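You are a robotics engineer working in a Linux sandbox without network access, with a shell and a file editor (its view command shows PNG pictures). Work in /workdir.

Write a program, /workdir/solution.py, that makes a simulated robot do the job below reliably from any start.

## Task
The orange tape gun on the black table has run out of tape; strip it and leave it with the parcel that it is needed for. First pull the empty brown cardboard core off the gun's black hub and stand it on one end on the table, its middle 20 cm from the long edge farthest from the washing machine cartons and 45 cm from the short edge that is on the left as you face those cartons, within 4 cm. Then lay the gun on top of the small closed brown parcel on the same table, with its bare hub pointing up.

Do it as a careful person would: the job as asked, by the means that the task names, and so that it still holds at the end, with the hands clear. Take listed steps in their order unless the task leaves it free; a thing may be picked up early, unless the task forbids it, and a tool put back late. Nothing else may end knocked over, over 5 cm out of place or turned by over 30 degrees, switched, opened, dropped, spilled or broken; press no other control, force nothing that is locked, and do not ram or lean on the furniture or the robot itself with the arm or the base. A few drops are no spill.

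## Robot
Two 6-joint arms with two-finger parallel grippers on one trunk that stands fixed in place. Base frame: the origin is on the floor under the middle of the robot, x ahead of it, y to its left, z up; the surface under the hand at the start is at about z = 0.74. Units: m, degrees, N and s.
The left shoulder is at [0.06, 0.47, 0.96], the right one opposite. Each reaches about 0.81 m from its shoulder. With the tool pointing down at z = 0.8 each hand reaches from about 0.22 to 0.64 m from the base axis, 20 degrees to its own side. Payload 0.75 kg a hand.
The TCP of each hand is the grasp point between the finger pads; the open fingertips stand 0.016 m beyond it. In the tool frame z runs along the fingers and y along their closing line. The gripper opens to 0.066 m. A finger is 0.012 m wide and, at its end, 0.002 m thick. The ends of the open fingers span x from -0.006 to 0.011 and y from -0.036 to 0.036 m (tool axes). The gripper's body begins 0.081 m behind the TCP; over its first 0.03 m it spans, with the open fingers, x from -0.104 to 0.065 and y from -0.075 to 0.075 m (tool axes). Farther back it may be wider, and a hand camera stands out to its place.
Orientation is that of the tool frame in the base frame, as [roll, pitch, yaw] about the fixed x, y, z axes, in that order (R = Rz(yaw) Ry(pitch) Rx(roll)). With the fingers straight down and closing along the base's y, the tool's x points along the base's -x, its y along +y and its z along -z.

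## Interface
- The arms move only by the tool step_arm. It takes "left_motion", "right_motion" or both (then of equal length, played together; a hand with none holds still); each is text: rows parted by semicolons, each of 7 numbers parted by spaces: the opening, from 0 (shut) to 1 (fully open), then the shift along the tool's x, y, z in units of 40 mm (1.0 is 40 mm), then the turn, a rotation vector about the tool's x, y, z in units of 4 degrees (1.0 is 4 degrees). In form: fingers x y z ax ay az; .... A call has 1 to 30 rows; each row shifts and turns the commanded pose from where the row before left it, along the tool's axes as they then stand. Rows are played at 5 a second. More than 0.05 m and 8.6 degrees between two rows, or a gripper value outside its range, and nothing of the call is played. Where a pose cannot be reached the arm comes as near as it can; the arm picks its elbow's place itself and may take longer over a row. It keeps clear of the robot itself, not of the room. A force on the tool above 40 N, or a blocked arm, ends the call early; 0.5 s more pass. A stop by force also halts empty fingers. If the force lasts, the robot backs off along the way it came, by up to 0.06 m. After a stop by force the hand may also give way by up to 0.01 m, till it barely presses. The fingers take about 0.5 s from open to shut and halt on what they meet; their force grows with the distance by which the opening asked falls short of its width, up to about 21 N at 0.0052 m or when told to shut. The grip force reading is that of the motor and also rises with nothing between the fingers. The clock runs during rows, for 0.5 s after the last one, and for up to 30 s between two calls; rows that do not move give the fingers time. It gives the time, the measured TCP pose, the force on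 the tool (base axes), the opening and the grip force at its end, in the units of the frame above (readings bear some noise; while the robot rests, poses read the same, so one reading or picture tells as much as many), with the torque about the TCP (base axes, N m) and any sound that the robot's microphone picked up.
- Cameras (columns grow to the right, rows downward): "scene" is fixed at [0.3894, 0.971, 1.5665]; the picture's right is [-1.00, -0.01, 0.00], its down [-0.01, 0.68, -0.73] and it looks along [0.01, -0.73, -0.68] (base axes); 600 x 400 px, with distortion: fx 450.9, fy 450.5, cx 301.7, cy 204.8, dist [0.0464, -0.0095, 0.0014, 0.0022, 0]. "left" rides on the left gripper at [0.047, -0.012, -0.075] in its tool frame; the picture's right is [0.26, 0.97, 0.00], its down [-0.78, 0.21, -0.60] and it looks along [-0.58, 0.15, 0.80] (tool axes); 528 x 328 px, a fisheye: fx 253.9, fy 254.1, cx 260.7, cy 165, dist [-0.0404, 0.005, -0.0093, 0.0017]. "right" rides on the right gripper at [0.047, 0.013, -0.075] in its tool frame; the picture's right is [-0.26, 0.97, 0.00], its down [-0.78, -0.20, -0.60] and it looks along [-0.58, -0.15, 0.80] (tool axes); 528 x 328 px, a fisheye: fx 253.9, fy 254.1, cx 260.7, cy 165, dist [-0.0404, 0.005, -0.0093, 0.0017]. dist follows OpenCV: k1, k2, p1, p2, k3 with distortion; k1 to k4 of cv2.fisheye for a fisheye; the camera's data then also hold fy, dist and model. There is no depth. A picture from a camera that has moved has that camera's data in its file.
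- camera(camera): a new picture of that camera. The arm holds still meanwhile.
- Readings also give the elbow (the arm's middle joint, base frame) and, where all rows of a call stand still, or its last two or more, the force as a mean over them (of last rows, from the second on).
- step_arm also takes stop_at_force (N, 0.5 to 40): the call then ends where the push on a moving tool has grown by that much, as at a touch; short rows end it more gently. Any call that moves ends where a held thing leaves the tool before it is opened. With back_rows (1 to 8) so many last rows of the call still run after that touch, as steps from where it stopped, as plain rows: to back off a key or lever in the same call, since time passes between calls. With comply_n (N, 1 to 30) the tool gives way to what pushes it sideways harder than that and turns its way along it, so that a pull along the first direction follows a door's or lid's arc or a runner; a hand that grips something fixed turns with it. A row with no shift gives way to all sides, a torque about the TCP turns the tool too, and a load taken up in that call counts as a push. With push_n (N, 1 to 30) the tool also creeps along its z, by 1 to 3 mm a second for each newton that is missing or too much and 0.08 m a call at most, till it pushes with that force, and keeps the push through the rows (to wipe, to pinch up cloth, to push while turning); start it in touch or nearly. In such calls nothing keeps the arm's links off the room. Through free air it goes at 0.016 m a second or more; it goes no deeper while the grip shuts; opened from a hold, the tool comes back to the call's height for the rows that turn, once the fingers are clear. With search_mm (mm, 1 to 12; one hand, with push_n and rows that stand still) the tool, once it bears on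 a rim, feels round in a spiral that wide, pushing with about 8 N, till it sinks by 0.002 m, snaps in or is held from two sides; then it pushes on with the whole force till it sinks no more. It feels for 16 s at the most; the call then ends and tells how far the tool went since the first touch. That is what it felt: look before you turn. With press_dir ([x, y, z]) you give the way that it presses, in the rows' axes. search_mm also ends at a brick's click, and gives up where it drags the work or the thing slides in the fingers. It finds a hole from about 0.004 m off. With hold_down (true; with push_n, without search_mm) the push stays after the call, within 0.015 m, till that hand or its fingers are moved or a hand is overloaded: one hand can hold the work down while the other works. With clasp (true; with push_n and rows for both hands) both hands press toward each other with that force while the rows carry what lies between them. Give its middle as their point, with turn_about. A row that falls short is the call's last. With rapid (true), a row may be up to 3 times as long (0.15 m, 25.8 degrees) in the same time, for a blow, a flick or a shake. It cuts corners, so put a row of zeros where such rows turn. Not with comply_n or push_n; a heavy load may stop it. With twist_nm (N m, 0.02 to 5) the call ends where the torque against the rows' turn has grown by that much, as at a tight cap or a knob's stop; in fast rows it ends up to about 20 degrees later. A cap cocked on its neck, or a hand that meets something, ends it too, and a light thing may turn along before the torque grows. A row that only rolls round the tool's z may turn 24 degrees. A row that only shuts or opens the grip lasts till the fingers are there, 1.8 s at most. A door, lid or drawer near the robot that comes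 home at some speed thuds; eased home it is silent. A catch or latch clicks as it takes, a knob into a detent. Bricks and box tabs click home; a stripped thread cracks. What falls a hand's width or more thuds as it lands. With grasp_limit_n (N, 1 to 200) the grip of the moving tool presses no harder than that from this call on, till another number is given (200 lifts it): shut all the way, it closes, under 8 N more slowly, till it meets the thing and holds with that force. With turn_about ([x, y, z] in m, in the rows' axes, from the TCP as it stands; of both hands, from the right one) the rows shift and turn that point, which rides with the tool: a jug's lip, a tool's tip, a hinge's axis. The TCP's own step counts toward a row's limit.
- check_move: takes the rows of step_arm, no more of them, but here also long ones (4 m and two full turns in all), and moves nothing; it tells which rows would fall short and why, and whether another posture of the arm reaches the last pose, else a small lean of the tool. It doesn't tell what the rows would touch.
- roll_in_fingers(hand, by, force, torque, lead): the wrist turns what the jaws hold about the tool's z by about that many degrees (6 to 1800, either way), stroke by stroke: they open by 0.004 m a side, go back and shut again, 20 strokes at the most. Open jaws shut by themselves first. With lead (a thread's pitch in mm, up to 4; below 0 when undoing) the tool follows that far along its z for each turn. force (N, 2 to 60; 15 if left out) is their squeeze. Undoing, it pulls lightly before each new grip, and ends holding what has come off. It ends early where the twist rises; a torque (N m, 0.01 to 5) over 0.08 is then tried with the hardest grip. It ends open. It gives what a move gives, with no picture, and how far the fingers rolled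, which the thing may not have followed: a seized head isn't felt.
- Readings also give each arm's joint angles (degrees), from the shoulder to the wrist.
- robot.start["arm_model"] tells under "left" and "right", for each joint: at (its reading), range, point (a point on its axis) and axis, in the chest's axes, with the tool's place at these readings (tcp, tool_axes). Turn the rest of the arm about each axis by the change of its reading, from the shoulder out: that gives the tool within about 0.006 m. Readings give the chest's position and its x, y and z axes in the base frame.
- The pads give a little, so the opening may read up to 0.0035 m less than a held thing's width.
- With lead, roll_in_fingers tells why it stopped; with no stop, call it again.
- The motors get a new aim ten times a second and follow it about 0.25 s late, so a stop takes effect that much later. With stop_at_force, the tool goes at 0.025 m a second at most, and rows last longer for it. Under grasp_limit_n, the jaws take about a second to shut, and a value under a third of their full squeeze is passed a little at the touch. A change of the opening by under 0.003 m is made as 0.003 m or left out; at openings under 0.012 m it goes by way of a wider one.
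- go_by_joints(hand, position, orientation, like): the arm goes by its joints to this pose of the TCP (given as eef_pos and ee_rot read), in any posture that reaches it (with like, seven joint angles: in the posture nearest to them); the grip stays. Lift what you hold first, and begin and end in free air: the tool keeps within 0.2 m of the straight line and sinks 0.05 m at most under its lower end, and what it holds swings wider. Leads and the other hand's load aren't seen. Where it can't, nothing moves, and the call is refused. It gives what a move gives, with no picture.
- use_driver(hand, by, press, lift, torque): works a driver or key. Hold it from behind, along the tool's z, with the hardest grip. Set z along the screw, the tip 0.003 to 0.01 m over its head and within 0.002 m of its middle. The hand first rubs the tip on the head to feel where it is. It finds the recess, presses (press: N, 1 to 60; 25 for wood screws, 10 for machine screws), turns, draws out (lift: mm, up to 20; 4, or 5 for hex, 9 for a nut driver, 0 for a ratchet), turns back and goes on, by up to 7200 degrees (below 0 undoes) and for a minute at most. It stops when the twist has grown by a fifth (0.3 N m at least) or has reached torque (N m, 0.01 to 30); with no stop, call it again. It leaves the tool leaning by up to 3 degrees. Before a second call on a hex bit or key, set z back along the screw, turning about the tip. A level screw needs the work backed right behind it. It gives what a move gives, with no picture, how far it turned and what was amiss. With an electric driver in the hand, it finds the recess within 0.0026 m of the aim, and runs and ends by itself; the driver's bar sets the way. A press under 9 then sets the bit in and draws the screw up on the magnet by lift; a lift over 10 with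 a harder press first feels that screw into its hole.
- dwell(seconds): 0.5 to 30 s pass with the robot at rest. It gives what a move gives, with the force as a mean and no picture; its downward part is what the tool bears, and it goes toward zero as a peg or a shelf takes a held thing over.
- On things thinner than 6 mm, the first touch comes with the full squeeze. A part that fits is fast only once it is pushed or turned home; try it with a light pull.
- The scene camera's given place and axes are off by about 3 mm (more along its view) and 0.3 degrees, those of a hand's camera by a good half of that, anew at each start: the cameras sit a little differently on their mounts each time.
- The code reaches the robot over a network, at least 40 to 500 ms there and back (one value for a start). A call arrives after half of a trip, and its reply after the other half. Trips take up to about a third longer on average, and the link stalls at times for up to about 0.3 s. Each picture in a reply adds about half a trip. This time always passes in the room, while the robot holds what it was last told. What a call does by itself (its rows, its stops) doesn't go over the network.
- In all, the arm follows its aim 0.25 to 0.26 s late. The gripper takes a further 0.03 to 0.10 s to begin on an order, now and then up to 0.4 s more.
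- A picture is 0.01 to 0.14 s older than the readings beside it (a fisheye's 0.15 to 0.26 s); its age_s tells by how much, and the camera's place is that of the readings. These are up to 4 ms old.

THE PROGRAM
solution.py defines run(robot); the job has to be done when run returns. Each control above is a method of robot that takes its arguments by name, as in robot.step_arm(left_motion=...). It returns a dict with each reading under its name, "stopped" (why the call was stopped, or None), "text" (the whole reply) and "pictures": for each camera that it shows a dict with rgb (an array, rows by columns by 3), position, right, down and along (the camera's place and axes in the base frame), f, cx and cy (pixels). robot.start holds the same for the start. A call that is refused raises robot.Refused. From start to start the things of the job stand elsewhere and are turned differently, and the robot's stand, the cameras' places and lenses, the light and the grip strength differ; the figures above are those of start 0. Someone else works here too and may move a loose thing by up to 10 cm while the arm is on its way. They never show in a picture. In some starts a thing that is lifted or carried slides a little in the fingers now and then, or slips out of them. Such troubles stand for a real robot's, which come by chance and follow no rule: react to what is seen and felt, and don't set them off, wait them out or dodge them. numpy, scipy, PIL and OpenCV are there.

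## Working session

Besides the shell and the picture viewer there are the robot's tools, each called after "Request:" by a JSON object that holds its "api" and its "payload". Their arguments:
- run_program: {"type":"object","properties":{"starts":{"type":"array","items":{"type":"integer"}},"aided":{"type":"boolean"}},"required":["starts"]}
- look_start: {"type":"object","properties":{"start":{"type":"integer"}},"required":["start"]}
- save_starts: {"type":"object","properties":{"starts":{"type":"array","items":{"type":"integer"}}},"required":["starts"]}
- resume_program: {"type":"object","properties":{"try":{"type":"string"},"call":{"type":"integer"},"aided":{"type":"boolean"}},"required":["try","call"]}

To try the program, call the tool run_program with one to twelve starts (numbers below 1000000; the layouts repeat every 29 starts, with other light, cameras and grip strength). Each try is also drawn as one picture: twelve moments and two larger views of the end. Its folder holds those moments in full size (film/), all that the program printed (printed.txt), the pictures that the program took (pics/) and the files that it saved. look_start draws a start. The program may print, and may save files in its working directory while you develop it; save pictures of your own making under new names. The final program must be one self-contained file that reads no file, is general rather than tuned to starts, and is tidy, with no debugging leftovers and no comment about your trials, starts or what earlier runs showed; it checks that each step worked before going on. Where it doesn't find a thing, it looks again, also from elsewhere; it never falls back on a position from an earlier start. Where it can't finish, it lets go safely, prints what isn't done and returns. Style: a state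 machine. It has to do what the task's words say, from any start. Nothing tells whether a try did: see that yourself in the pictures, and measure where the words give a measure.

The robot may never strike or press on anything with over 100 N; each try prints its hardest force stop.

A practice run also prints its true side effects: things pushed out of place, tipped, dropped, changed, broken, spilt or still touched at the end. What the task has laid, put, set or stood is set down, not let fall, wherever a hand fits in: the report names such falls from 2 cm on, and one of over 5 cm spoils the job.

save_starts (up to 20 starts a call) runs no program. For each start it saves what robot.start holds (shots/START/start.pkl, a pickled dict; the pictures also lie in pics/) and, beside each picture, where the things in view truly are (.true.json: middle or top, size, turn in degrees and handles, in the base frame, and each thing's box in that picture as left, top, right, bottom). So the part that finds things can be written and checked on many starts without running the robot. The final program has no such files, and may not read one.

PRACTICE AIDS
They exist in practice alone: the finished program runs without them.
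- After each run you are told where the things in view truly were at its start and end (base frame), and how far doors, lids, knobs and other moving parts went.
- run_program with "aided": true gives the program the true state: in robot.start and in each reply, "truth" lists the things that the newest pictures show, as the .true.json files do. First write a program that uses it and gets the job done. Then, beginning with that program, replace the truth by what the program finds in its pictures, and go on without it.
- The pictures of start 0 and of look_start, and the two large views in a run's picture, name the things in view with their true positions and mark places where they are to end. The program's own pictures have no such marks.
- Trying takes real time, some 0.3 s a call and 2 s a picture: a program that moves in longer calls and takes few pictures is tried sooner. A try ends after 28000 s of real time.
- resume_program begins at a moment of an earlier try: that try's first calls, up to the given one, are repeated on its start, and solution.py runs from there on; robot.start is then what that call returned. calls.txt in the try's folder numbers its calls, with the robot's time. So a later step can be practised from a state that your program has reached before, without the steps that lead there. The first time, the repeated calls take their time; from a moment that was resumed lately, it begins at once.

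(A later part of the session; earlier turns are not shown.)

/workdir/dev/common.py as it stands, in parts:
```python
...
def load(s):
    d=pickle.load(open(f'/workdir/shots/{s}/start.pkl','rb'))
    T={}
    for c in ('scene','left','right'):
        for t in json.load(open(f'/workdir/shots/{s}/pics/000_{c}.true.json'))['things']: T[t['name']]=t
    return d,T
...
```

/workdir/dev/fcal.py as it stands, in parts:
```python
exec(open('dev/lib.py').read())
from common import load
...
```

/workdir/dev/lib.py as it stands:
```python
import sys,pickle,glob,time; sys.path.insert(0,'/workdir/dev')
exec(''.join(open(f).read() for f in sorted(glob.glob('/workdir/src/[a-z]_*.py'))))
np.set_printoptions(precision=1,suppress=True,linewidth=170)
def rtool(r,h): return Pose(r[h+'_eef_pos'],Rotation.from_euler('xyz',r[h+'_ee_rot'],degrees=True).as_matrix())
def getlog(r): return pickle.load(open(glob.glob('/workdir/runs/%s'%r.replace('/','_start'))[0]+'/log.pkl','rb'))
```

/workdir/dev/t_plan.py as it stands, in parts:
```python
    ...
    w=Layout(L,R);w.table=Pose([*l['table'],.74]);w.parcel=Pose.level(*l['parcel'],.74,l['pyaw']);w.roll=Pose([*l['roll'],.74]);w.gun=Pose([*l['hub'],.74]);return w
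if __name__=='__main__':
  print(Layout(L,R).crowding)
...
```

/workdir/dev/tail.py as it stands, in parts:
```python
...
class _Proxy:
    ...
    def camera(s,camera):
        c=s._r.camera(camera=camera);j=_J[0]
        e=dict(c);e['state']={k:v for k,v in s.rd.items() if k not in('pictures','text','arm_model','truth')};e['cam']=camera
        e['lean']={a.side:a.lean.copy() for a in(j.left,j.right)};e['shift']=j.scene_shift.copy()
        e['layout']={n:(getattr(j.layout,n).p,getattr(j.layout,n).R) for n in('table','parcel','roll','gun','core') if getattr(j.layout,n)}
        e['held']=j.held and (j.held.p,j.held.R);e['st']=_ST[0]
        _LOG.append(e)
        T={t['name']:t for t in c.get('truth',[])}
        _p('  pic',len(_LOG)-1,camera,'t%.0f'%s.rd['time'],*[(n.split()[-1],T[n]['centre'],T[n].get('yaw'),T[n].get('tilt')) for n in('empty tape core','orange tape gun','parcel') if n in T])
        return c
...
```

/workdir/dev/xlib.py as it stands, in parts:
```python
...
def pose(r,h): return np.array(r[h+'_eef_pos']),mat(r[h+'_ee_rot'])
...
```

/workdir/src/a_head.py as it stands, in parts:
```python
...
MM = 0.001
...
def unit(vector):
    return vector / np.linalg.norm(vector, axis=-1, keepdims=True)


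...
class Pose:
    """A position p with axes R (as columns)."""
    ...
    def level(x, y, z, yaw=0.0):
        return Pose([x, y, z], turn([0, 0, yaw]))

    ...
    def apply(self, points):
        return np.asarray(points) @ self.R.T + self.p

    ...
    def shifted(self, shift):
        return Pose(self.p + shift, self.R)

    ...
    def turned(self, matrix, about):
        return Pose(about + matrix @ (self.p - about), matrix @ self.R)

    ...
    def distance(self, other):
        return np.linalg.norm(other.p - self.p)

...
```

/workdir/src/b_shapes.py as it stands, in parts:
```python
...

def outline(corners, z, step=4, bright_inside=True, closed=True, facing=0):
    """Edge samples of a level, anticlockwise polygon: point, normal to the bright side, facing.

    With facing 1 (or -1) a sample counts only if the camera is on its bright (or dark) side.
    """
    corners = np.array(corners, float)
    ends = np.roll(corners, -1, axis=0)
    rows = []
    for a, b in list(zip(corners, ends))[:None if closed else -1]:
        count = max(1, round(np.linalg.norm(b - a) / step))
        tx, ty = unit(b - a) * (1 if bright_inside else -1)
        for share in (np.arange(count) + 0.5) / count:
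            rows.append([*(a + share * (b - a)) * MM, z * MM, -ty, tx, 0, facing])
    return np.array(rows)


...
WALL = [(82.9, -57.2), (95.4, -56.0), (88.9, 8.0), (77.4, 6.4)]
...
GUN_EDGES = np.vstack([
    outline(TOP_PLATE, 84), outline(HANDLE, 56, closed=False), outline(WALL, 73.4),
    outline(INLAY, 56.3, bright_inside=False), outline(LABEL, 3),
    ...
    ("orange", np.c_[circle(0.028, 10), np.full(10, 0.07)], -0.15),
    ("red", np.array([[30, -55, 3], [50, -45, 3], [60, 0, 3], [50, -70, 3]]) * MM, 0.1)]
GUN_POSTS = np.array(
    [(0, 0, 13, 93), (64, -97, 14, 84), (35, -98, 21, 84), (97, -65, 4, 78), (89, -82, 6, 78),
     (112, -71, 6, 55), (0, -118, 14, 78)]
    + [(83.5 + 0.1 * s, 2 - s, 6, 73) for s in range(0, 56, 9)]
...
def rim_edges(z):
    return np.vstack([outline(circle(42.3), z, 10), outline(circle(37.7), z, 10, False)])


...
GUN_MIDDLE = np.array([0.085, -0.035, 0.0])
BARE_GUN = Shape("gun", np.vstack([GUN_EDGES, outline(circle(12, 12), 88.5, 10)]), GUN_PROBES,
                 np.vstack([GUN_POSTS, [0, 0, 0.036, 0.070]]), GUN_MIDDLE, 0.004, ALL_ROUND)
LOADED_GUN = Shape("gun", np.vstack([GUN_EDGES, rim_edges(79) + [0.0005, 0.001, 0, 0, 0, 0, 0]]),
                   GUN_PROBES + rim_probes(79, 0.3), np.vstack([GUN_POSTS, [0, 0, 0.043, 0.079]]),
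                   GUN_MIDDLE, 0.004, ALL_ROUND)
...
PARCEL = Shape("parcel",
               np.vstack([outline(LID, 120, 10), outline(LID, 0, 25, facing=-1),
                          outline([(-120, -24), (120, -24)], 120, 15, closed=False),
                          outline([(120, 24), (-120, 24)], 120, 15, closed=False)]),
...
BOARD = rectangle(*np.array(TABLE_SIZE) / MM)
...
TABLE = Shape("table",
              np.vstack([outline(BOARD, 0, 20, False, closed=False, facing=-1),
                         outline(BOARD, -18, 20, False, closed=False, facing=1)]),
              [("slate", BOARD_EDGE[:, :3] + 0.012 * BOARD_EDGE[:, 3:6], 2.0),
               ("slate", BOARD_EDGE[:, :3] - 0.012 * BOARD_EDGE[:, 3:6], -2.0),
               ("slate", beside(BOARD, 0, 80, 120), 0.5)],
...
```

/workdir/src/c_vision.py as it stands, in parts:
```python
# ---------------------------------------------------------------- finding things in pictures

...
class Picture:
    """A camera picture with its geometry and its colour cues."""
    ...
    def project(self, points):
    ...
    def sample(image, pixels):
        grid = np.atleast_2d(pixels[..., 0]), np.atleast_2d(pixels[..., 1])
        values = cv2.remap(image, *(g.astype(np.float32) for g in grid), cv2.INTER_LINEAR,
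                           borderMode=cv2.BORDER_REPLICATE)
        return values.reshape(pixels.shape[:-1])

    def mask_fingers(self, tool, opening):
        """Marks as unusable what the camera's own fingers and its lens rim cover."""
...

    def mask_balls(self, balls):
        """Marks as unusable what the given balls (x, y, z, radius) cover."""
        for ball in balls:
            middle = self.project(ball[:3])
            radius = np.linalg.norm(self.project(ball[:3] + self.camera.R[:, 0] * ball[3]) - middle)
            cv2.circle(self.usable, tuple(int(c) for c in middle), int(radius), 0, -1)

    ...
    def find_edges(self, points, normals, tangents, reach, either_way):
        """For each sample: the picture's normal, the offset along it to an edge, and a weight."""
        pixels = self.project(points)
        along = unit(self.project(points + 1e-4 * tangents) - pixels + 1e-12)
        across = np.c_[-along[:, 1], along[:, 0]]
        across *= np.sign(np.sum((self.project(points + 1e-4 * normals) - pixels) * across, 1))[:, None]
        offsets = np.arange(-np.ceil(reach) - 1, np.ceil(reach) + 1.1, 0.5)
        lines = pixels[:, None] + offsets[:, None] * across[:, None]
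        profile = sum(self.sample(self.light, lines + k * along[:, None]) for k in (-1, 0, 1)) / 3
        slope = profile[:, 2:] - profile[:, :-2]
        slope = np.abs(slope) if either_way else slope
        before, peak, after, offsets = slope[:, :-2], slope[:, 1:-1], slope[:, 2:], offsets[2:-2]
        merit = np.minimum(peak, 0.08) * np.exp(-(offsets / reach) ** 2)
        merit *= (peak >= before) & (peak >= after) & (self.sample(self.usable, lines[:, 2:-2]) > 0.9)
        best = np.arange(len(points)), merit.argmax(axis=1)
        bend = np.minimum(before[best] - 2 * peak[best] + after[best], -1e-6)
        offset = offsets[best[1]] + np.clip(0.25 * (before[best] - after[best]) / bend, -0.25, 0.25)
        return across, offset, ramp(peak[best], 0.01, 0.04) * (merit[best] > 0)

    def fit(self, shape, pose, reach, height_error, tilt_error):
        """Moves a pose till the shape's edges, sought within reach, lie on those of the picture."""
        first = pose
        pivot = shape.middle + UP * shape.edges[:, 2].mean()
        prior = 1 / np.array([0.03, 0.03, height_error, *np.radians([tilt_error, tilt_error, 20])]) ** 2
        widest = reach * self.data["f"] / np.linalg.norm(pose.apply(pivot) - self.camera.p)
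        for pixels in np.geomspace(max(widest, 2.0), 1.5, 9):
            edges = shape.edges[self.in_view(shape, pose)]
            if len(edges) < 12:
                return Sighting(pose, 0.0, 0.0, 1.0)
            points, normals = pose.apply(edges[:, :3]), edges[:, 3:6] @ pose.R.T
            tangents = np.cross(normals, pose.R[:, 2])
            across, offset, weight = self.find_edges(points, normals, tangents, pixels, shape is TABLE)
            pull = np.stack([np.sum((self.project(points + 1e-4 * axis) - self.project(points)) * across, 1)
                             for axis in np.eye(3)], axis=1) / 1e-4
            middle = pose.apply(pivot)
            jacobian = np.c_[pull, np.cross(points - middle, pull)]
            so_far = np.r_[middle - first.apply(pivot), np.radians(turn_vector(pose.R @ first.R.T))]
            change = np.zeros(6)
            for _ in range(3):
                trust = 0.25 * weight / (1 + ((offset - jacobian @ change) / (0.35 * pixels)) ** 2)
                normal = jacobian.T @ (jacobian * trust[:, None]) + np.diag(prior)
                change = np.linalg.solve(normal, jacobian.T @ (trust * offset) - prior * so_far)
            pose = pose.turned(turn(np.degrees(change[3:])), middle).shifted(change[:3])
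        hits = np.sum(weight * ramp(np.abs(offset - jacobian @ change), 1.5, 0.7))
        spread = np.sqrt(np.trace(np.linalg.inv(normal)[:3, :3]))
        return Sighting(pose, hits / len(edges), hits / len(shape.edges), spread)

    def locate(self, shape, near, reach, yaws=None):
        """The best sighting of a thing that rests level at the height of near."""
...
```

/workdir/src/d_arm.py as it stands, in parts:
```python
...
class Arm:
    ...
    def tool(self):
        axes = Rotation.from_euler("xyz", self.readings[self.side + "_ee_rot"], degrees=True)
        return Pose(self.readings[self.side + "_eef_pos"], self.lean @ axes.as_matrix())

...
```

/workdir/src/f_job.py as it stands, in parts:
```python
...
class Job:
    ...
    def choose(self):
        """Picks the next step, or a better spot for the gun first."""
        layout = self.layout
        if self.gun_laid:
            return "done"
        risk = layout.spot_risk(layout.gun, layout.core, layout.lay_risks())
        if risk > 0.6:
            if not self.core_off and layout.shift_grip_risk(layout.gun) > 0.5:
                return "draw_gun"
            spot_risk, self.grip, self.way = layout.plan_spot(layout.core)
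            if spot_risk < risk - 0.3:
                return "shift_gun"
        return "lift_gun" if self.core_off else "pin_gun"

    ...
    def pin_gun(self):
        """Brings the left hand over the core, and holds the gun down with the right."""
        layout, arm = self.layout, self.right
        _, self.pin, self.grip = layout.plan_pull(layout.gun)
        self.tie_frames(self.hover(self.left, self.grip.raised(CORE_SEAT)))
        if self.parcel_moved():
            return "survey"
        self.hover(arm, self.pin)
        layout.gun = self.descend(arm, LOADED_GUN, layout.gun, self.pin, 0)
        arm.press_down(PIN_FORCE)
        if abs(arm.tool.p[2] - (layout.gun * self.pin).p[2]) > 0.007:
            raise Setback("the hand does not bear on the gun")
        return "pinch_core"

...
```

```bash
cd /workdir; python3 - <<'EOF'
s=open('src/b_shapes.py').read()
s=s.replace('''def outline(corners, z, step=4, bright_inside=True, closed=True, facing=0):
    """Edge samples of a level, anticlockwise polygon: point, normal to the bright side, facing.

    With facing 1 (or -1) a sample counts only if the camera is on its bright (or dark) side.
    """''','''def outline(corners, z, step=4, bright_inside=True, closed=True, facing=0, either=False):
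    """Edge samples of a level, anticlockwise polygon: point, normal to the bright side and flags.

    With facing 1 (or -1) a sample counts only if the camera is on its bright (or dark) side.
    With either, the light decides which side is the bright one.
    """''').replace("-ty, tx, 0, facing])","-ty, tx, 0, facing, either])")
s=s.replace("rim_edges(79) + [0.0005, 0.001, 0, 0, 0, 0, 0]","rim_edges(79) + [0.0005, 0.001, 0, 0, 0, 0, 0, 0]")
s=s.replace("outline(WALL, 73.4),","outline(WALL, 73.4, either=True),")
s=s.replace("facing=-1),\n                         outline(BOARD, -18, 20, False, closed=False, facing=1)]","facing=-1, either=True),\n                         outline(BOARD, -18, 20, False, closed=False, facing=1, either=True)]")
s+='''# The outline of a fingertip as the hand's camera sees it, and where it may truly be instead.
FINGER_OUTLINE = np.array([[10, 18.5, -4], [8.8, 0.1, 16], [-1.2, 0, 16], [-4.5, 0, 0]]) * MM
MOUNT_ERRORS = np.array(list(itertools.product(range(-6, 7), range(-6, 7), range(-9, 10)))) * 0.75 * MM


'''
s=s.replace(']]) * MM\n\n\n# The outline of a fingertip',']]) * MM\n# The outline of a fingertip').replace(']]) * MM\n\n# The outline of a fingertip',']]) * MM\n# The outline of a fingertip')
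open('src/b_shapes.py','w').write(s)
s=open('src/c_vision.py').read()
s=s.replace("slope = np.abs(slope) if either_way else slope","slope = np.where(either_way[:, None], np.abs(slope), slope)")
s=s.replace("pixels, shape is TABLE)","pixels, edges[:, 7] > 0)")
s=s.replace('''    def mask_balls(''','''    def finger_contrast(self, tool, opening):
        """For each of MOUNT_ERRORS, how well the fingertips' outline then fits the picture."""
        shares = np.linspace(0.1, 0.9, 8)[:, None]
        contrast = 0
        for side in (1, -1):
            corners = tool.apply((FINGER_OUTLINE + [0, opening / 2, 0]) * [1, side, 1])
            for a, b in zip(corners, corners[1:]):
                along = unit(self.project(b) - self.project(a))
                outward = 1.2 * side * np.array([-along[1], along[0]])
                pixels = self.project(a + shares * (b - a) + (MOUNT_ERRORS @ tool.R.T)[:, None])
                step = self.sample(self.light, pixels + outward) - self.sample(self.light, pixels - outward)
                contrast += np.tanh(step / 0.12).mean(axis=1) / 6
        return contrast

    def mask_balls(''')
open('src/c_vision.py','w').write(s)
EOF
cat > dev/t_log.py <<'EOF'
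exec(open('dev/lib.py').read())
import os
def cases(pat):
    for run in sorted(glob.glob('runs/'+pat)):
        if not os.path.exists(run+'/trace.txt'): continue
        log=pickle.load(open(run+'/log.pkl','rb'));votes={}
        for h in('left','right'): votes[h]=Picture(log[0]['pictures'][h]).finger_contrast(rtool(log[0],h),log[0][h+'_width'])-800*(MOUNT_ERRORS**2).sum(1)
        for i,c in enumerate(log[1:],1):
            h=c['cam']
            if h=='scene': continue
            t=rtool(c['state'],h);w=c['state'][h+'_width'];p=Picture(c['pictures'][h])
            one=None
            if w>.06: one=p.finger_contrast(t,w);votes[h]=votes[h]+one
            e=MOUNT_ERRORS[votes[h].argmax()]
            t=Pose(t.p,c['lean'][h]@t.R);p.camera=p.camera.turned(c['lean'][h],t.p).shifted(-t.R@e);p.mask_fingers(t,w)
            yield run[5:].replace('_start','/'),i,c,h,p,t,w,e,one
def true_gun(c):
    T={t['name']:t for t in c.get('truth',[])};g=T.get('orange tape gun')
    return g and Pose.level(*g['centre'][:2],g['foot_top_z'][0],g['yaw']+90)*Pose([-.09,.038,0])
if __name__=='__main__':
  for run,i,c,h,p,t,w,e,one in cases(sys.argv[1]):
    g=true_gun(c)
    if not g or g.p[2]>.745 or c['st'] not in('shift_gun','pin_gun','pinch_core','lift_gun','draw_gun'): continue
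    shape=BARE_GUN if c['st']=='lift_gun' else LOADED_GUN;g0=Pose(*c['layout']['gun'])
    if w>.06: s=p.locate(shape,g0.apply(GUN_MIDDLE),.035,g0.yaw+np.arange(-15,16,5))
    else: s=p.fit(shape,p.fit(shape,g0,.009,.012,1).pose,.004,.012,1)
    q=s.pose.turned(s.pose.righting,t.p)
    bad=max((p.locate(shape,g0.apply(GUN_MIDDLE)+d,.02,g0.yaw+np.arange(-15,16,5)) for d in([.06,0,0],[0,-.06,0],[-.05,.04,0])),key=lambda s:s.match) if w>.06 else s
    print(run,i,c['st'][:5],h[0],'w%.0f'%(w*1000),'e',e*1000,'' if one is None else MOUNT_ERRORS[one.argmax()]*1000,'err',(q.apply(GUN_MIDDLE)-g.apply(GUN_MIDDLE))*1000,'%.1f t%.1f m%.2f s%.2f'%(q.yaw-g.yaw,s.pose.tilt,s.match,s.seen),'| bad m%.2f s%.2f d%.0f'%(bad.match,bad.seen,1000*bad.pose.distance(s.pose)) if w>.06 else '')
EOF
python3 dev/t_log.py '012_start[45]*' | sed 's/  */ /g' | cut -c4-
```

```text
/40 2 shift r w66 e [-0.8 -0.8 2.3] [-2.3 -2.3 6.8] err [-0.6 -0.2 -0.3] 1.4 t2.7 m0.83 s0.41 | bad m0.21 s0.13 d45
/40 4 shift r w34 e [-0.8 -0.8 2.3] err [-0.1 -0.4 -0.3] 1.1 t0.6 m0.72 s0.28 
/40 6 shift r w66 e [-0.8 -0.8 2.3] [-1.5 -0.8 3. ] err [ 0.3 0.3 -0.1] 1.4 t0.4 m0.78 s0.38 | bad m0.16 s0.09 d42
/40 8 shift r w34 e [-0.8 -0.8 2.3] err [-0.1 -0.5 -0.5] 1.1 t0.4 m0.73 s0.28 
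/40 10 shift r w66 e [-1.5 -0.8 3. ] [-1.5 -0.8 3. ] err [ 0.6 -0.3 0.1] 1.4 t0.3 m0.79 s0.41 | bad m0.16 s0.07 d71
/40 12 shift r w34 e [-1.5 -0.8 3. ] err [ 0. -1.2 0.3] 1.2 t0.3 m0.73 s0.30 
/42 2 draw_ r w66 e [ 0.8 -0.8 0. ] [ 2.3 -2.3 -6.8] err [ 1.4 8.8 -1.8] 2.0 t3.7 m0.96 s0.45 | bad m0.28 s0.10 d78
/42 4 draw_ r w15 e [ 0.8 -0.8 0. ] err [ 0.3 8.7 -3.8] 2.4 t0.1 m0.91 s0.35 
/42 6 shift r w66 e [ 0.8 -0.8 0. ] [ 0. -1.5 0.8] err [ 1.1 1.8 -6.1] 2.3 t0.1 m0.95 s0.59 | bad m0.26 s0.16 d29
/42 8 shift r w34 e [ 0.8 -0.8 0. ] err [-2.2 1.7 -6.2] 2.2 t0.4 m0.87 s0.48 
/42 12 pin_g l w66 e [-1.5 -3. -0.8] [-1.5 -3. 0. ] err [-4.8 -6.6 -4.4] -4.3 t2.1 m0.96 s0.26 | bad m0.30 s0.07 d33
/42 14 pin_g l w66 e [-1.5 -3. 0. ] [-1.5 -3. 0.8] err [-5.7 -6.2 -4.4] -4.4 t2.0 m0.94 s0.25 | bad m0.27 s0.07 d52
/42 16 pin_g l w66 e [-1.5 -3. 0. ] [-1.5 -3. 0.8] err [-5.5 -6.5 -4.2] -4.3 t2.1 m0.95 s0.27 | bad m0.29 s0.07 d32
/47 2 shift r w66 e [ 1.5 -0.8 0.8] [0. 0.8 6.8] err [ 5. -5.1 -2.8] -1.5 t1.5 m0.92 s0.57 | bad m0.21 s0.12 d40
/47 4 shift r w34 e [ 1.5 -0.8 0.8] err [ 2. -2.4 -2.7] -2.8 t0.1 m0.77 s0.32 
/47 6 shift r w11 e [ 1.5 -0.8 0.8] err [ 202.2 -135.7 -3.4] 6.1 t0.0 m0.09 s0.01 
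/47 8 pin_g l w66 e [ 2.3 0. -1.5] [ 2.3 0. -2.3] err [ 1.1 -0.9 -5.7] -0.5 t1.4 m0.96 s0.28 | bad m0.24 s0.05 d56
/47 10 pin_g l w66 e [ 2.3 0. -1.5] [ 2.3 -0.8 -1.5] err [ 0.1 -2.6 -8.9] -0.6 t1.3 m0.95 s0.26 | bad m0.29 s0.07 d64
/47 12 pin_g l w66 e [ 2.3 0. -1.5] [ 2.3 0. -1.5] err [ 0.7 -1.6 -7.6] -0.5 t1.2 m0.97 s0.30 | bad m0.27 s0.07 d61
/47 14 pin_g r w66 e [ 1.5 -1.5 0.8] [ 2.3 -2.3 -3. ] err [ 5. -5.1 -3.5] -2.6 t0.3 m0.91 s0.81 | bad m0.34 s0.29 d24
/47 15 pin_g r w0 e [ 1.5 -1.5 0.8] err [ 4.7 -8.7 -3.5] -3.3 t0.8 m0.80 s0.21 
/52 2 shift r w66 e [-3. -1.5 1.5] [-2.3 -1.5 2.3] err [ 1.7 -0.5 -0.4] 1.4 t2.9 m0.87 s0.45 | bad m0.19 s0.11 d31
/52 4 shift r w34 e [-3. -1.5 1.5] err [-0.5 0.8 -1. ] 1.1 t0.1 m0.82 s0.36 
/52 6 shift r w66 e [-2.3 -0.8 0.8] [-2.3 0. 0.8] err [ 1.7 1.6 -1.1] 1.2 t0.2 m0.86 s0.48 | bad m0.17 s0.10 d50
/52 8 shift r w34 e [-2.3 -0.8 0.8] err [ 0.1 1.7 -1.4] 1.2 t0.4 m0.82 s0.36 
/52 12 pin_g l w66 e [ 0. 0. -3.] [ 0. 0. -2.3] err [-3.1 -4.7 -4.9] 0.1 t1.2 m0.89 s0.19 | bad m0.41 s0.10 d26
/52 14 pin_g l w66 e [ 0. 0. -3.] [ 0. 0. -3.8] err [-1. -4. -5.3] 0.6 t1.3 m0.94 s0.21 | bad m0.41 s0.11 d23
/53 2 draw_ r w66 e [ 0. -0.8 0. ] [ 0.8 -0.8 0. ] err [-2.1 -0.9 1.2] -0.8 t2.3 m0.96 s0.72 | bad m0.31 s0.21 d26
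/53 4 draw_ r w15 e [ 0. -0.8 0. ] err [-2.5 -1.5 1.2] -1.1 t0.1 m0.95 s0.54 
/53 6 pin_g l w66 e [0. 0. 0.8] [-1.5 0. 1.5] err [3.3 9.5 2.7] 1.8 t1.6 m0.88 s0.49 | bad m0.19 s0.14 d36
/53 8 pin_g r w66 e [-0.8 -0.8 3. ] [ 0. -0.8 5.2] err [ 5.4 -3.7 6.7] -2.0 t0.6 m0.91 s0.79 | bad m0.35 s0.29 d38
/53 9 pin_g r w0 e [-0.8 -0.8 3. ] err [ 6.9 -3.3 5.9] -1.8 t0.1 m0.83 s0.25 
/53 10 pinch l w66 e [0. 0. 1.5] [ 0.8 -0.8 1.5] err [ 2.5 10.4 4. ] 2.2 t0.1 m0.88 s0.47 | bad m0.19 s0.15 d56
/53 11 pinch l w15 e [0. 0. 1.5] err [3.1 9.9 2.8] 2.2 t0.1 m0.83 s0.39 
/53 17 lift_ l w66 e [-0.8 0. 0.8] [-1.5 0.8 2.3] err [3.9 0.5 1.8] 0.8 t1.7 m0.85 s0.58 | bad m0.49 s0.04 d112
/53 19 lift_ l w34 e [-0.8 0. 0.8] err [ 2. -0.6 2.1] 1.0 t0.3 m0.67 s0.40 
```

```bash
cd /workdir; ls; wc -l src/*; cat src/a_head.py src/b_shapes.py
```

```text
dev
pics
runs
shots
solution.py
src
start0
  100 src/a_head.py
  121 src/b_shapes.py
  197 src/c_vision.py
  181 src/d_arm.py
  203 src/e_plan.py
  345 src/f_job.py
 1147 total
"""Strip the empty core off a tape gun, stand it on the table and lay the gun on the parcel.

Lengths are in metres and angles in degrees; the drawings of the things are in millimetres.
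"""
import itertools
import math
from collections import namedtuple

import cv2
import numpy as np
from scipy.spatial.transform import Rotation

MM = 0.001
UP = np.array([0.0, 0.0, 1.0])
TABLE_Z = 0.74
TABLE_SIZE = (0.81, 1.20)
PARCEL_SIZE = (0.26, 0.20, 0.12)
CORE_RADIUS, CORE_HEIGHT, CORE_SEAT = 0.040, 0.072, 0.007
GOAL_FROM_NEAR_EDGE, GOAL_FROM_LEFT_EDGE = 0.20, 0.45


# ---------------------------------------------------------------- geometry

def turn(vector):
    """The rotation matrix of a rotation vector."""
    return Rotation.from_rotvec(vector, degrees=True).as_matrix()


def turn_vector(matrix):
    return Rotation.from_matrix(matrix).as_rotvec(degrees=True)


def unit(vector):
    return vector / np.linalg.norm(vector, axis=-1, keepdims=True)


def ramp(value, low, high):
    return np.clip((value - low) / (high - low), 0, 1)


class Pose:
    """A position p with axes R (as columns)."""

    def __init__(self, p, R=None):
        self.p = np.array(p, float)
        self.R = np.eye(3) if R is None else np.array(R, float)

    @staticmethod
    def level(x, y, z, yaw=0.0):
        return Pose([x, y, z], turn([0, 0, yaw]))

    def __mul__(self, other):
        return Pose(self.apply(other.p), self.R @ other.R)

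    def apply(self, points):
        return np.asarray(points) @ self.R.T + self.p

    def carry(self, balls):
        """Applies the pose to rows that begin with a point."""
        balls = np.array(balls, float)
        balls[:, :3] = self.apply(balls[:, :3])
        return balls

    def inverse(self):
        return Pose(-self.p @ self.R, self.R.T)

    def shifted(self, shift):
        return Pose(self.p + shift, self.R)

    def raised(self, height):
        return self.shifted(UP * height)

    def turned(self, matrix, about):
        return Pose(about + matrix @ (self.p - about), matrix @ self.R)

    def toward(self, other, share):
        swing = turn_vector(other.R @ self.R.T)
        return Pose(self.p + share * (other.p - self.p), turn(share * swing) @ self.R)

    def distance(self, other):
        return np.linalg.norm(other.p - self.p)

    def angle(self, other):
        return np.linalg.norm(turn_vector(other.R @ self.R.T))

    @property
    def yaw(self):
        return np.degrees(np.arctan2(self.R[1, 0] - self.R[0, 1], self.R[0, 0] + self.R[1, 1]))

    @property
    def tilt(self):
        return np.degrees(np.arccos(np.clip(self.R[2, 2], -1, 1)))

    @property
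    def righting(self):
        """The least turn that sets the z axis upright."""
        axis = np.cross(self.R[:, 2], UP)
        return turn(axis / (np.linalg.norm(axis) + 1e-12) * self.tilt)


# ---------------------------------------------------------------- what the things look like

def circle(radius, count=32):
    angle = np.arange(count) * 2 * np.pi / count
    return radius * np.c_[np.cos(angle), np.sin(angle)]


def rectangle(length, width):
    return np.array([[-1, -1], [1, -1], [1, 1], [-1, 1]]) * [length / 2, width / 2]


def outline(corners, z, step=4, bright_inside=True, closed=True, facing=0, either=False):
    """Edge samples of a level, anticlockwise polygon: point, normal to the bright side and flags.

    With facing 1 (or -1) a sample counts only if the camera is on its bright (or dark) side.
    With either, the light decides which side is the bright one.
    """
    corners = np.array(corners, float)
    ends = np.roll(corners, -1, axis=0)
    rows = []
    for a, b in list(zip(corners, ends))[:None if closed else -1]:
        count = max(1, round(np.linalg.norm(b - a) / step))
        tx, ty = unit(b - a) * (1 if bright_inside else -1)
        for share in (np.arange(count) + 0.5) / count:
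            rows.append([*(a + share * (b - a)) * MM, z * MM, -ty, tx, 0, facing, either])
    return np.array(rows)


def beside(corners, z, offset, step):
    """Points that run along a polygon, offset to its inside."""
    samples = outline(corners, z, step)
    return samples[:, :3] + samples[:, 3:6] * offset * MM


# edges: samples for the exact fit. probes: (colour cue, points, weight) for the rough search.
# posts: upright cylinders (x, y, radius, top) that fill the thing. yaws: its distinct turns.
Shape = namedtuple("Shape", "name edges probes posts middle grid yaws")

# The gun lies on its base plate; its origin is under the hub, and the handle runs toward x.
TOP_PLATE = [(19.7, -114.6), (22.7, -117.9), (36.2, -117.4), (70.3, -107.9), (75.2, -103.6),
             (76.7, -95.7), (74.4, -87.5), (68.6, -83.4), (34.0, -77.3), (19.3, -77.9),
             (16.2, -80.3)]
HANDLE = [(96.5, -30.0), (108.1, -27.0), (118.0, -16.4), (131.8, -15.2), (141.6, -8.4),
          (153.8, -7.3), (163.6, -0.8), (176.5, 1.0), (188.0, 7.3), (206.5, 8.8), (210.1, 15.0),
          (199.9, 43.5), (191.9, 45.6), (176.0, 36.4), (135.2, 23.8), (105.6, 7.6), (93.2, 4.3)]
INLAY = [(126.2, 8.6), (128.2, -6.1), (195.0, 16.9), (189.2, 33.1)]
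WALL = [(82.9, -57.2), (95.4, -56.0), (88.9, 8.0), (77.4, 6.4)]
LABEL = [(60.9, -53.1), (77.8, -51.4), (74.8, -17.0), (58.1, -18.5)]
WALL_TOP, KNOB_TOP = 0.0734, 0.093

GUN_EDGES = np.vstack([
    outline(TOP_PLATE, 84), outline(HANDLE, 56, closed=False), outline(WALL, 73.4, either=True),
    outline(INLAY, 56.3, bright_inside=False), outline(LABEL, 3),
    outline([(88, 12.3), (45, 13.3)], 3, closed=False),
    outline([(0, -45), (14.4, -105)], 3, closed=False)])
GUN_PROBES = [
    ("orange", beside(TOP_PLATE, 84, 6, 15), 0.3), ("orange", beside(HANDLE, 56, 3, 15), 0.4),
    ("orange", beside(WALL, 73, 5, 30), 0.15), ("orange", np.array([[0, 0, 0.088]]), 0.05),
    ("orange", beside(HANDLE[3:14], 45, -22, 25), -0.3),
    ("orange", np.c_[circle(0.028, 10), np.full(10, 0.07)], -0.15),
    ("red", np.array([[30, -55, 3], [50, -45, 3], [60, 0, 3], [50, -70, 3]]) * MM, 0.1)]
GUN_POSTS = np.array(
    [(0, 0, 13, 93), (64, -97, 14, 84), (35, -98, 21, 84), (97, -65, 4, 78), (89, -82, 6, 78),
     (112, -71, 6, 55), (0, -118, 14, 78)]
    + [(83.5 + 0.1 * s, 2 - s, 6, 73) for s in range(0, 56, 9)]
    + [(105 + 18 * s, -10 + 7.4 * s, 16, 56) for s in range(6)]) * MM


def rim_edges(z):
    return np.vstack([outline(circle(42.3), z, 10), outline(circle(37.7), z, 10, False)])


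def rim_probes(z, weight):
    def ring(radius):
        return np.c_[circle(radius, 20), np.full(20, z)] * MM
    return [("ridge", ring(40), weight), ("ridge", ring(29), -0.5 * weight)]


ALL_ROUND = np.arange(0, 360, 5.0)
GUN_MIDDLE = np.array([0.085, -0.035, 0.0])
BARE_GUN = Shape("gun", np.vstack([GUN_EDGES, outline(circle(12, 12), 88.5, 10)]), GUN_PROBES,
                 np.vstack([GUN_POSTS, [0, 0, 0.036, 0.070]]), GUN_MIDDLE, 0.004, ALL_ROUND)
LOADED_GUN = Shape("gun", np.vstack([GUN_EDGES, rim_edges(79) + [0.0005, 0.001, 0, 0, 0, 0, 0, 0]]),
                   GUN_PROBES + rim_probes(79, 0.3), np.vstack([GUN_POSTS, [0, 0, 0.043, 0.079]]),
                   GUN_MIDDLE, 0.004, ALL_ROUND)
CORE = Shape("core", rim_edges(72),
             rim_probes(72, 1.0) + [("warm", np.c_[circle(0.054, 20), np.full(20, 0.072)], -0.3)],
             np.array([[0, 0, 0.043, 0.072]]), np.zeros(3), 0.002, [0.0])
ROLL = Shape("roll", np.vstack([outline(circle(37.7), 72, 10, False), outline(circle(58), 72, 10)]),
             rim_probes(72, 0.5) + [("olive", np.c_[circle(0.051, 20), np.full(20, 0.072)], 0.7)],
             np.array([[0, 0, 0.060, 0.072]]), np.zeros(3), 0.003, [0.0])

LID = rectangle(*np.array(PARCEL_SIZE[:2]) / MM)
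PARCEL = Shape("parcel",
               np.vstack([outline(LID, 120, 10), outline(LID, 0, 25, facing=-1),
                          outline([(-120, -24), (120, -24)], 120, 15, closed=False),
                          outline([(120, 24), (-120, 24)], 120, 15, closed=False)]),
               [("tan", beside(LID, 120, 12, 35), 0.6), ("tan", beside(LID, 120, 60, 60), 0.4),
                ("tan", beside(LID, 120, -14, 35), -0.6), ("warm", beside(LID, 0, 12, 60), 0.3),
                ("warm", beside(LID, 0, -16, 60), -0.3)],
               np.zeros((0, 4)), np.zeros(3), 0.007, np.arange(0, 180, 5.0))

# The table's edge next to the robot is left out: the robot's stand often hides it.
BOARD = rectangle(*np.array(TABLE_SIZE) / MM)
BOARD_EDGE = outline(BOARD, 0, 35, closed=False)
TABLE = Shape("table",
              np.vstack([outline(BOARD, 0, 20, False, closed=False, facing=-1, either=True),
                         outline(BOARD, -18, 20, False, closed=False, facing=1, either=True)]),
              [("slate", BOARD_EDGE[:, :3] + 0.012 * BOARD_EDGE[:, 3:6], 2.0),
               ("slate", BOARD_EDGE[:, :3] - 0.012 * BOARD_EDGE[:, 3:6], -2.0),
               ("slate", beside(BOARD, 0, 80, 120), 0.5)],
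              np.zeros((0, 4)), np.zeros(3), 0.006, np.arange(-30, 30.5, 1.0))

# The hull of a finger in the tool's axes, with y counted outward from its pad.
FINGER = np.array([[11, 0, 17], [-3, 0, 17], [11, 3, 17], [17, 38, -26], [-10, 38, -26],
                   [17, 45, -60], [16, 0, -60], [-15, 0, -60]]) * MM
# The outline of a fingertip as the hand's camera sees it, and where it may truly be instead.
FINGER_OUTLINE = np.array([[10, 18.5, -4], [8.8, 0.1, 16], [-1.2, 0, 16], [-4.5, 0, 0]]) * MM
MOUNT_ERRORS = np.array(list(itertools.product(range(-6, 7), range(-6, 7), range(-9, 10)))) * 0.75 * MM
```

```bash
cd /workdir; cat src/c_vision.py
```

```text
# ---------------------------------------------------------------- finding things in pictures

# match: the share of the edges in view that lie on an edge of the picture. seen: the share of
# all edges that do. spread: the standard error of the thing's middle.
Sighting = namedtuple("Sighting", "pose match seen spread")


class Picture:
    """A camera picture with its geometry and its colour cues."""

    def __init__(self, data):
        self.data = data
        axes = np.column_stack([data["right"], data["down"], data["along"]])
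        self.camera = Pose(data["position"], Rotation.from_matrix(axes).as_matrix())
        self.fisheye = data.get("model") == "fisheye"
        rgb = np.asarray(data["rgb"], np.float32)
        self.light = cv2.GaussianBlur(np.sqrt(rgb @ np.float32([0.7, 0.3, 0]) / 255), (0, 0), 0.7)
        self.usable = np.zeros(self.light.shape, np.float32)
        self.usable[3:-3, 3:-3] = 1
        red, green, blue = np.moveaxis(cv2.GaussianBlur(rgb, (0, 0), 0.7) + 8, 2, 0)
        redness, yellowness = np.log(red / green), np.log(green / blue)
        warm = ramp(redness + yellowness, 0.05, 0.2)
        reddish = ramp(redness - 0.6 * yellowness, 0.04, 0.16)
        width = 15 if self.fisheye else 5
        ridge = cv2.morphologyEx(self.light, cv2.MORPH_TOPHAT, np.ones((width, width), np.uint8))
        self.cues = {
            "warm": warm,
            "red": reddish,
            "orange": reddish * ramp(red, 60, 120),
            "tan": np.maximum(warm, 0.5) * (1 - reddish) * ramp(red, 60, 110),
            "olive": warm * ramp(redness, 0.12, 0.04) * ramp(green, 40, 70),
            "ridge": ramp(ridge, 0.02, 0.14) * (1 - reddish),
            "slate": ramp(-yellowness, -0.05, 0.22)}

    def project(self, points):
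        x, y, z = np.moveaxis((points - self.camera.p) @ self.camera.R, -1, 0)
        k = self.data["dist"]
        if self.fisheye:
            r = np.hypot(x, y) + 1e-12
            theta = np.minimum(np.arctan2(r, z), 1.5)
            t = theta ** 2
            scale = theta * (1 + t * (k[0] + t * (k[1] + t * (k[2] + t * k[3])))) / r
            u, v = x * scale, y * scale
        else:
            a, b = (np.clip(c / np.maximum(z, 1e-3), -1.3, 1.3) for c in (x, y))
            t = a * a + b * b
            scale = 1 + t * (k[0] + t * (k[1] + t * k[4]))
            u = a * scale + 2 * k[2] * a * b + k[3] * (t + 2 * a * a)
            v = b * scale + 2 * k[3] * a * b + k[2] * (t + 2 * b * b)
        return np.stack([self.data["f"] * u + self.data["cx"],
                         self.data["fy"] * v + self.data["cy"]], axis=-1)

    @staticmethod
    def sample(image, pixels):
        grid = np.atleast_2d(pixels[..., 0]), np.atleast_2d(pixels[..., 1])
        values = cv2.remap(image, *(g.astype(np.float32) for g in grid), cv2.INTER_LINEAR,
                           borderMode=cv2.BORDER_REPLICATE)
        return values.reshape(pixels.shape[:-1])

    def mask_fingers(self, tool, opening):
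        """Marks as unusable what the camera's own fingers and its lens rim cover."""
        shares = np.linspace(0, 1, 12)[:, None]
        mask = np.zeros(self.usable.shape, np.uint8)
        for side in (1, -1):
            hull = tool.apply((FINGER + [0, opening / 2, 0]) * [1, side, 1])
            for a, b in itertools.combinations(hull, 2):
                line = self.project(a + shares * (b - a)).astype(np.int32)
                cv2.polylines(mask, [line], False, 1, 3)
        contours, _ = cv2.findContours(mask, cv2.RETR_EXTERNAL, cv2.CHAIN_APPROX_NONE)
        cv2.drawContours(mask, contours, -1, 1, -1)
        rows, columns = np.indices(mask.shape)
        mask[np.hypot(columns - self.data["cx"], rows - self.data["cy"]) > self.data["f"]] = 1
        self.usable[mask > 0] = 0

    def finger_contrast(self, tool, opening):
        """For each of MOUNT_ERRORS, how well the fingertips' outline then fits the picture."""
        shares = np.linspace(0.1, 0.9, 8)[:, None]
        contrast = 0
        for side in (1, -1):
            corners = tool.apply((FINGER_OUTLINE + [0, opening / 2, 0]) * [1, side, 1])
            for a, b in zip(corners, corners[1:]):
                along = unit(self.project(b) - self.project(a))
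                outward = 1.2 * side * np.array([-along[1], along[0]])
                pixels = self.project(a + shares * (b - a) + (MOUNT_ERRORS @ tool.R.T)[:, None])
                step = self.sample(self.light, pixels + outward) - self.sample(self.light, pixels - outward)
                contrast += np.tanh(step / 0.12).mean(axis=1) / 6
        return contrast

    def mask_balls(self, balls):
        """Marks as unusable what the given balls (x, y, z, radius) cover."""
        for ball in balls:
            middle = self.project(ball[:3])
            radius = np.linalg.norm(self.project(ball[:3] + self.camera.R[:, 0] * ball[3]) - middle)
            cv2.circle(self.usable, tuple(int(c) for c in middle), int(radius), 0, -1)

    def search(self, shape, near, reach, yaws, keep):
        """The best level poses of a shape by colour, with its middle within reach of near."""
        step = shape.grid
        probes = [(cue, points - shape.middle, weight) for cue, points, weight in shape.probes]
        pad = int(max(np.hypot(*points[:, :2].T).max() for _, points, _ in probes) / step) + 2
        nx, ny = (np.broadcast_to(reach, 2) / step).astype(int)
        xs, ys = (near[i] + step * np.arange(-n - pad, n + pad + 1) for i, n in enumerate((nx, ny)))
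        maps = []
        for cue, points, weight in probes:
            plane = np.stack(np.meshgrid(xs, ys, [near[2] + points[0, 2]], indexing="ij"), -1)
            image = self.cues[cue] if shape is TABLE else self.cues[cue] * self.usable
            values = self.sample(np.float32(image), self.project(plane[:, :, 0]))
            maps.append(cv2.GaussianBlur(values, (0, 0), 0.7) * np.float32(weight / len(points)))
        scores = np.zeros((len(yaws), 2 * nx + 1, 2 * ny + 1), np.float32)
        for score, yaw in zip(scores, yaws):
            spin = turn([0, 0, yaw])[:2, :2]
            for values, (_, points, _) in zip(maps, probes):
                for i, j in np.rint(points[:, :2] @ spin.T / step).astype(int) + pad:
                    score += values[i:i + 2 * nx + 1, j:j + 2 * ny + 1]
        found = []
        for _ in range(keep):
            k, i, j = np.unravel_index(scores.argmax(), scores.shape)
            middle = Pose.level(xs[i + pad], ys[j + pad], near[2], yaws[k])
            found.append((middle * Pose(-shape.middle), scores[k, i, j]))
            scores[max(k - 1, 0):k + 2, max(i - 2, 0):i + 3, max(j - 2, 0):j + 3] = -9
        return found

    def in_view(self, shape, pose):
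        """Which edge samples of a shape the camera can see."""
        points, normals, facing = shape.edges[:, :3], shape.edges[:, 3:6], shape.edges[:, 6]
        rays = pose.inverse().apply(self.camera.p) - points
        visible = (facing * np.sum(rays * normals, axis=1) >= 0) & (rays[:, 2] > 0.005)
        for x, y, radius, top in shape.posts:
            run = rays[:, :2] * ((top - points[:, 2]) / np.maximum(rays[:, 2], 0.005))[:, None]
            to_post = [x, y] - points[:, :2]
            share = np.clip(np.sum(run * to_post, axis=1) / (np.sum(run * run, axis=1) + 1e-12), 0, 1)
            gap = np.linalg.norm(to_post - share[:, None] * run, axis=1)
            visible &= (top < points[:, 2] + 0.003) | (gap > radius)
        return visible & (self.sample(self.usable, self.project(pose.apply(points))) > 0.99)

    def find_edges(self, points, normals, tangents, reach, either_way):
        """For each sample: the picture's normal, the offset along it to an edge, and a weight."""
        pixels = self.project(points)
        along = unit(self.project(points + 1e-4 * tangents) - pixels + 1e-12)
        across = np.c_[-along[:, 1], along[:, 0]]
        across *= np.sign(np.sum((self.project(points + 1e-4 * normals) - pixels) * across, 1))[:, None]
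        offsets = np.arange(-np.ceil(reach) - 1, np.ceil(reach) + 1.1, 0.5)
        lines = pixels[:, None] + offsets[:, None] * across[:, None]
        profile = sum(self.sample(self.light, lines + k * along[:, None]) for k in (-1, 0, 1)) / 3
        slope = profile[:, 2:] - profile[:, :-2]
        slope = np.where(either_way[:, None], np.abs(slope), slope)
        before, peak, after, offsets = slope[:, :-2], slope[:, 1:-1], slope[:, 2:], offsets[2:-2]
        merit = np.minimum(peak, 0.08) * np.exp(-(offsets / reach) ** 2)
        merit *= (peak >= before) & (peak >= after) & (self.sample(self.usable, lines[:, 2:-2]) > 0.9)
        best = np.arange(len(points)), merit.argmax(axis=1)
        bend = np.minimum(before[best] - 2 * peak[best] + after[best], -1e-6)
        offset = offsets[best[1]] + np.clip(0.25 * (before[best] - after[best]) / bend, -0.25, 0.25)
        return across, offset, ramp(peak[best], 0.01, 0.04) * (merit[best] > 0)

    def fit(self, shape, pose, reach, height_error, tilt_error):
        """Moves a pose till the shape's edges, sought within reach, lie on those of the picture."""
        first = pose
        pivot = shape.middle + UP * shape.edges[:, 2].mean()
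        prior = 1 / np.array([0.03, 0.03, height_error, *np.radians([tilt_error, tilt_error, 20])]) ** 2
        widest = reach * self.data["f"] / np.linalg.norm(pose.apply(pivot) - self.camera.p)
        for pixels in np.geomspace(max(widest, 2.0), 1.5, 9):
            edges = shape.edges[self.in_view(shape, pose)]
            if len(edges) < 12:
                return Sighting(pose, 0.0, 0.0, 1.0)
            points, normals = pose.apply(edges[:, :3]), edges[:, 3:6] @ pose.R.T
            tangents = np.cross(normals, pose.R[:, 2])
            across, offset, weight = self.find_edges(points, normals, tangents, pixels, edges[:, 7] > 0)
            pull = np.stack([np.sum((self.project(points + 1e-4 * axis) - self.project(points)) * across, 1)
                             for axis in np.eye(3)], axis=1) / 1e-4
            middle = pose.apply(pivot)
            jacobian = np.c_[pull, np.cross(points - middle, pull)]
            so_far = np.r_[middle - first.apply(pivot), np.radians(turn_vector(pose.R @ first.R.T))]
            change = np.zeros(6)
            for _ in range(3):
                trust = 0.25 * weight / (1 + ((offset - jacobian @ change) / (0.35 * pixels)) ** 2)
                normal = jacobian.T @ (jacobian * trust[:, None]) + np.diag(prior)
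                change = np.linalg.solve(normal, jacobian.T @ (trust * offset) - prior * so_far)
            pose = pose.turned(turn(np.degrees(change[3:])), middle).shifted(change[:3])
        hits = np.sum(weight * ramp(np.abs(offset - jacobian @ change), 1.5, 0.7))
        spread = np.sqrt(np.trace(np.linalg.inv(normal)[:3, :3]))
        return Sighting(pose, hits / len(edges), hits / len(shape.edges), spread)

    def locate(self, shape, near, reach, yaws=None):
        """The best sighting of a thing that rests level at the height of near."""
        yaws = shape.yaws if yaws is None else yaws
        errors = (0.012, 6.0) if self.fisheye else (1e-4, 0.01)
        candidates = self.search(shape, near, reach, yaws, keep=6)
        best, best_merit = None, -np.inf
        for pose, score in candidates:
            sighting = self.fit(shape, pose, max(2 * shape.grid, 0.012 if self.fisheye else 0.008), *errors)
            sighting = self.fit(shape, sighting.pose, shape.grid, *errors)
            merit = sighting.match + sighting.seen + score
            if merit > best_merit:
                best, best_merit = sighting, merit
        return best
```

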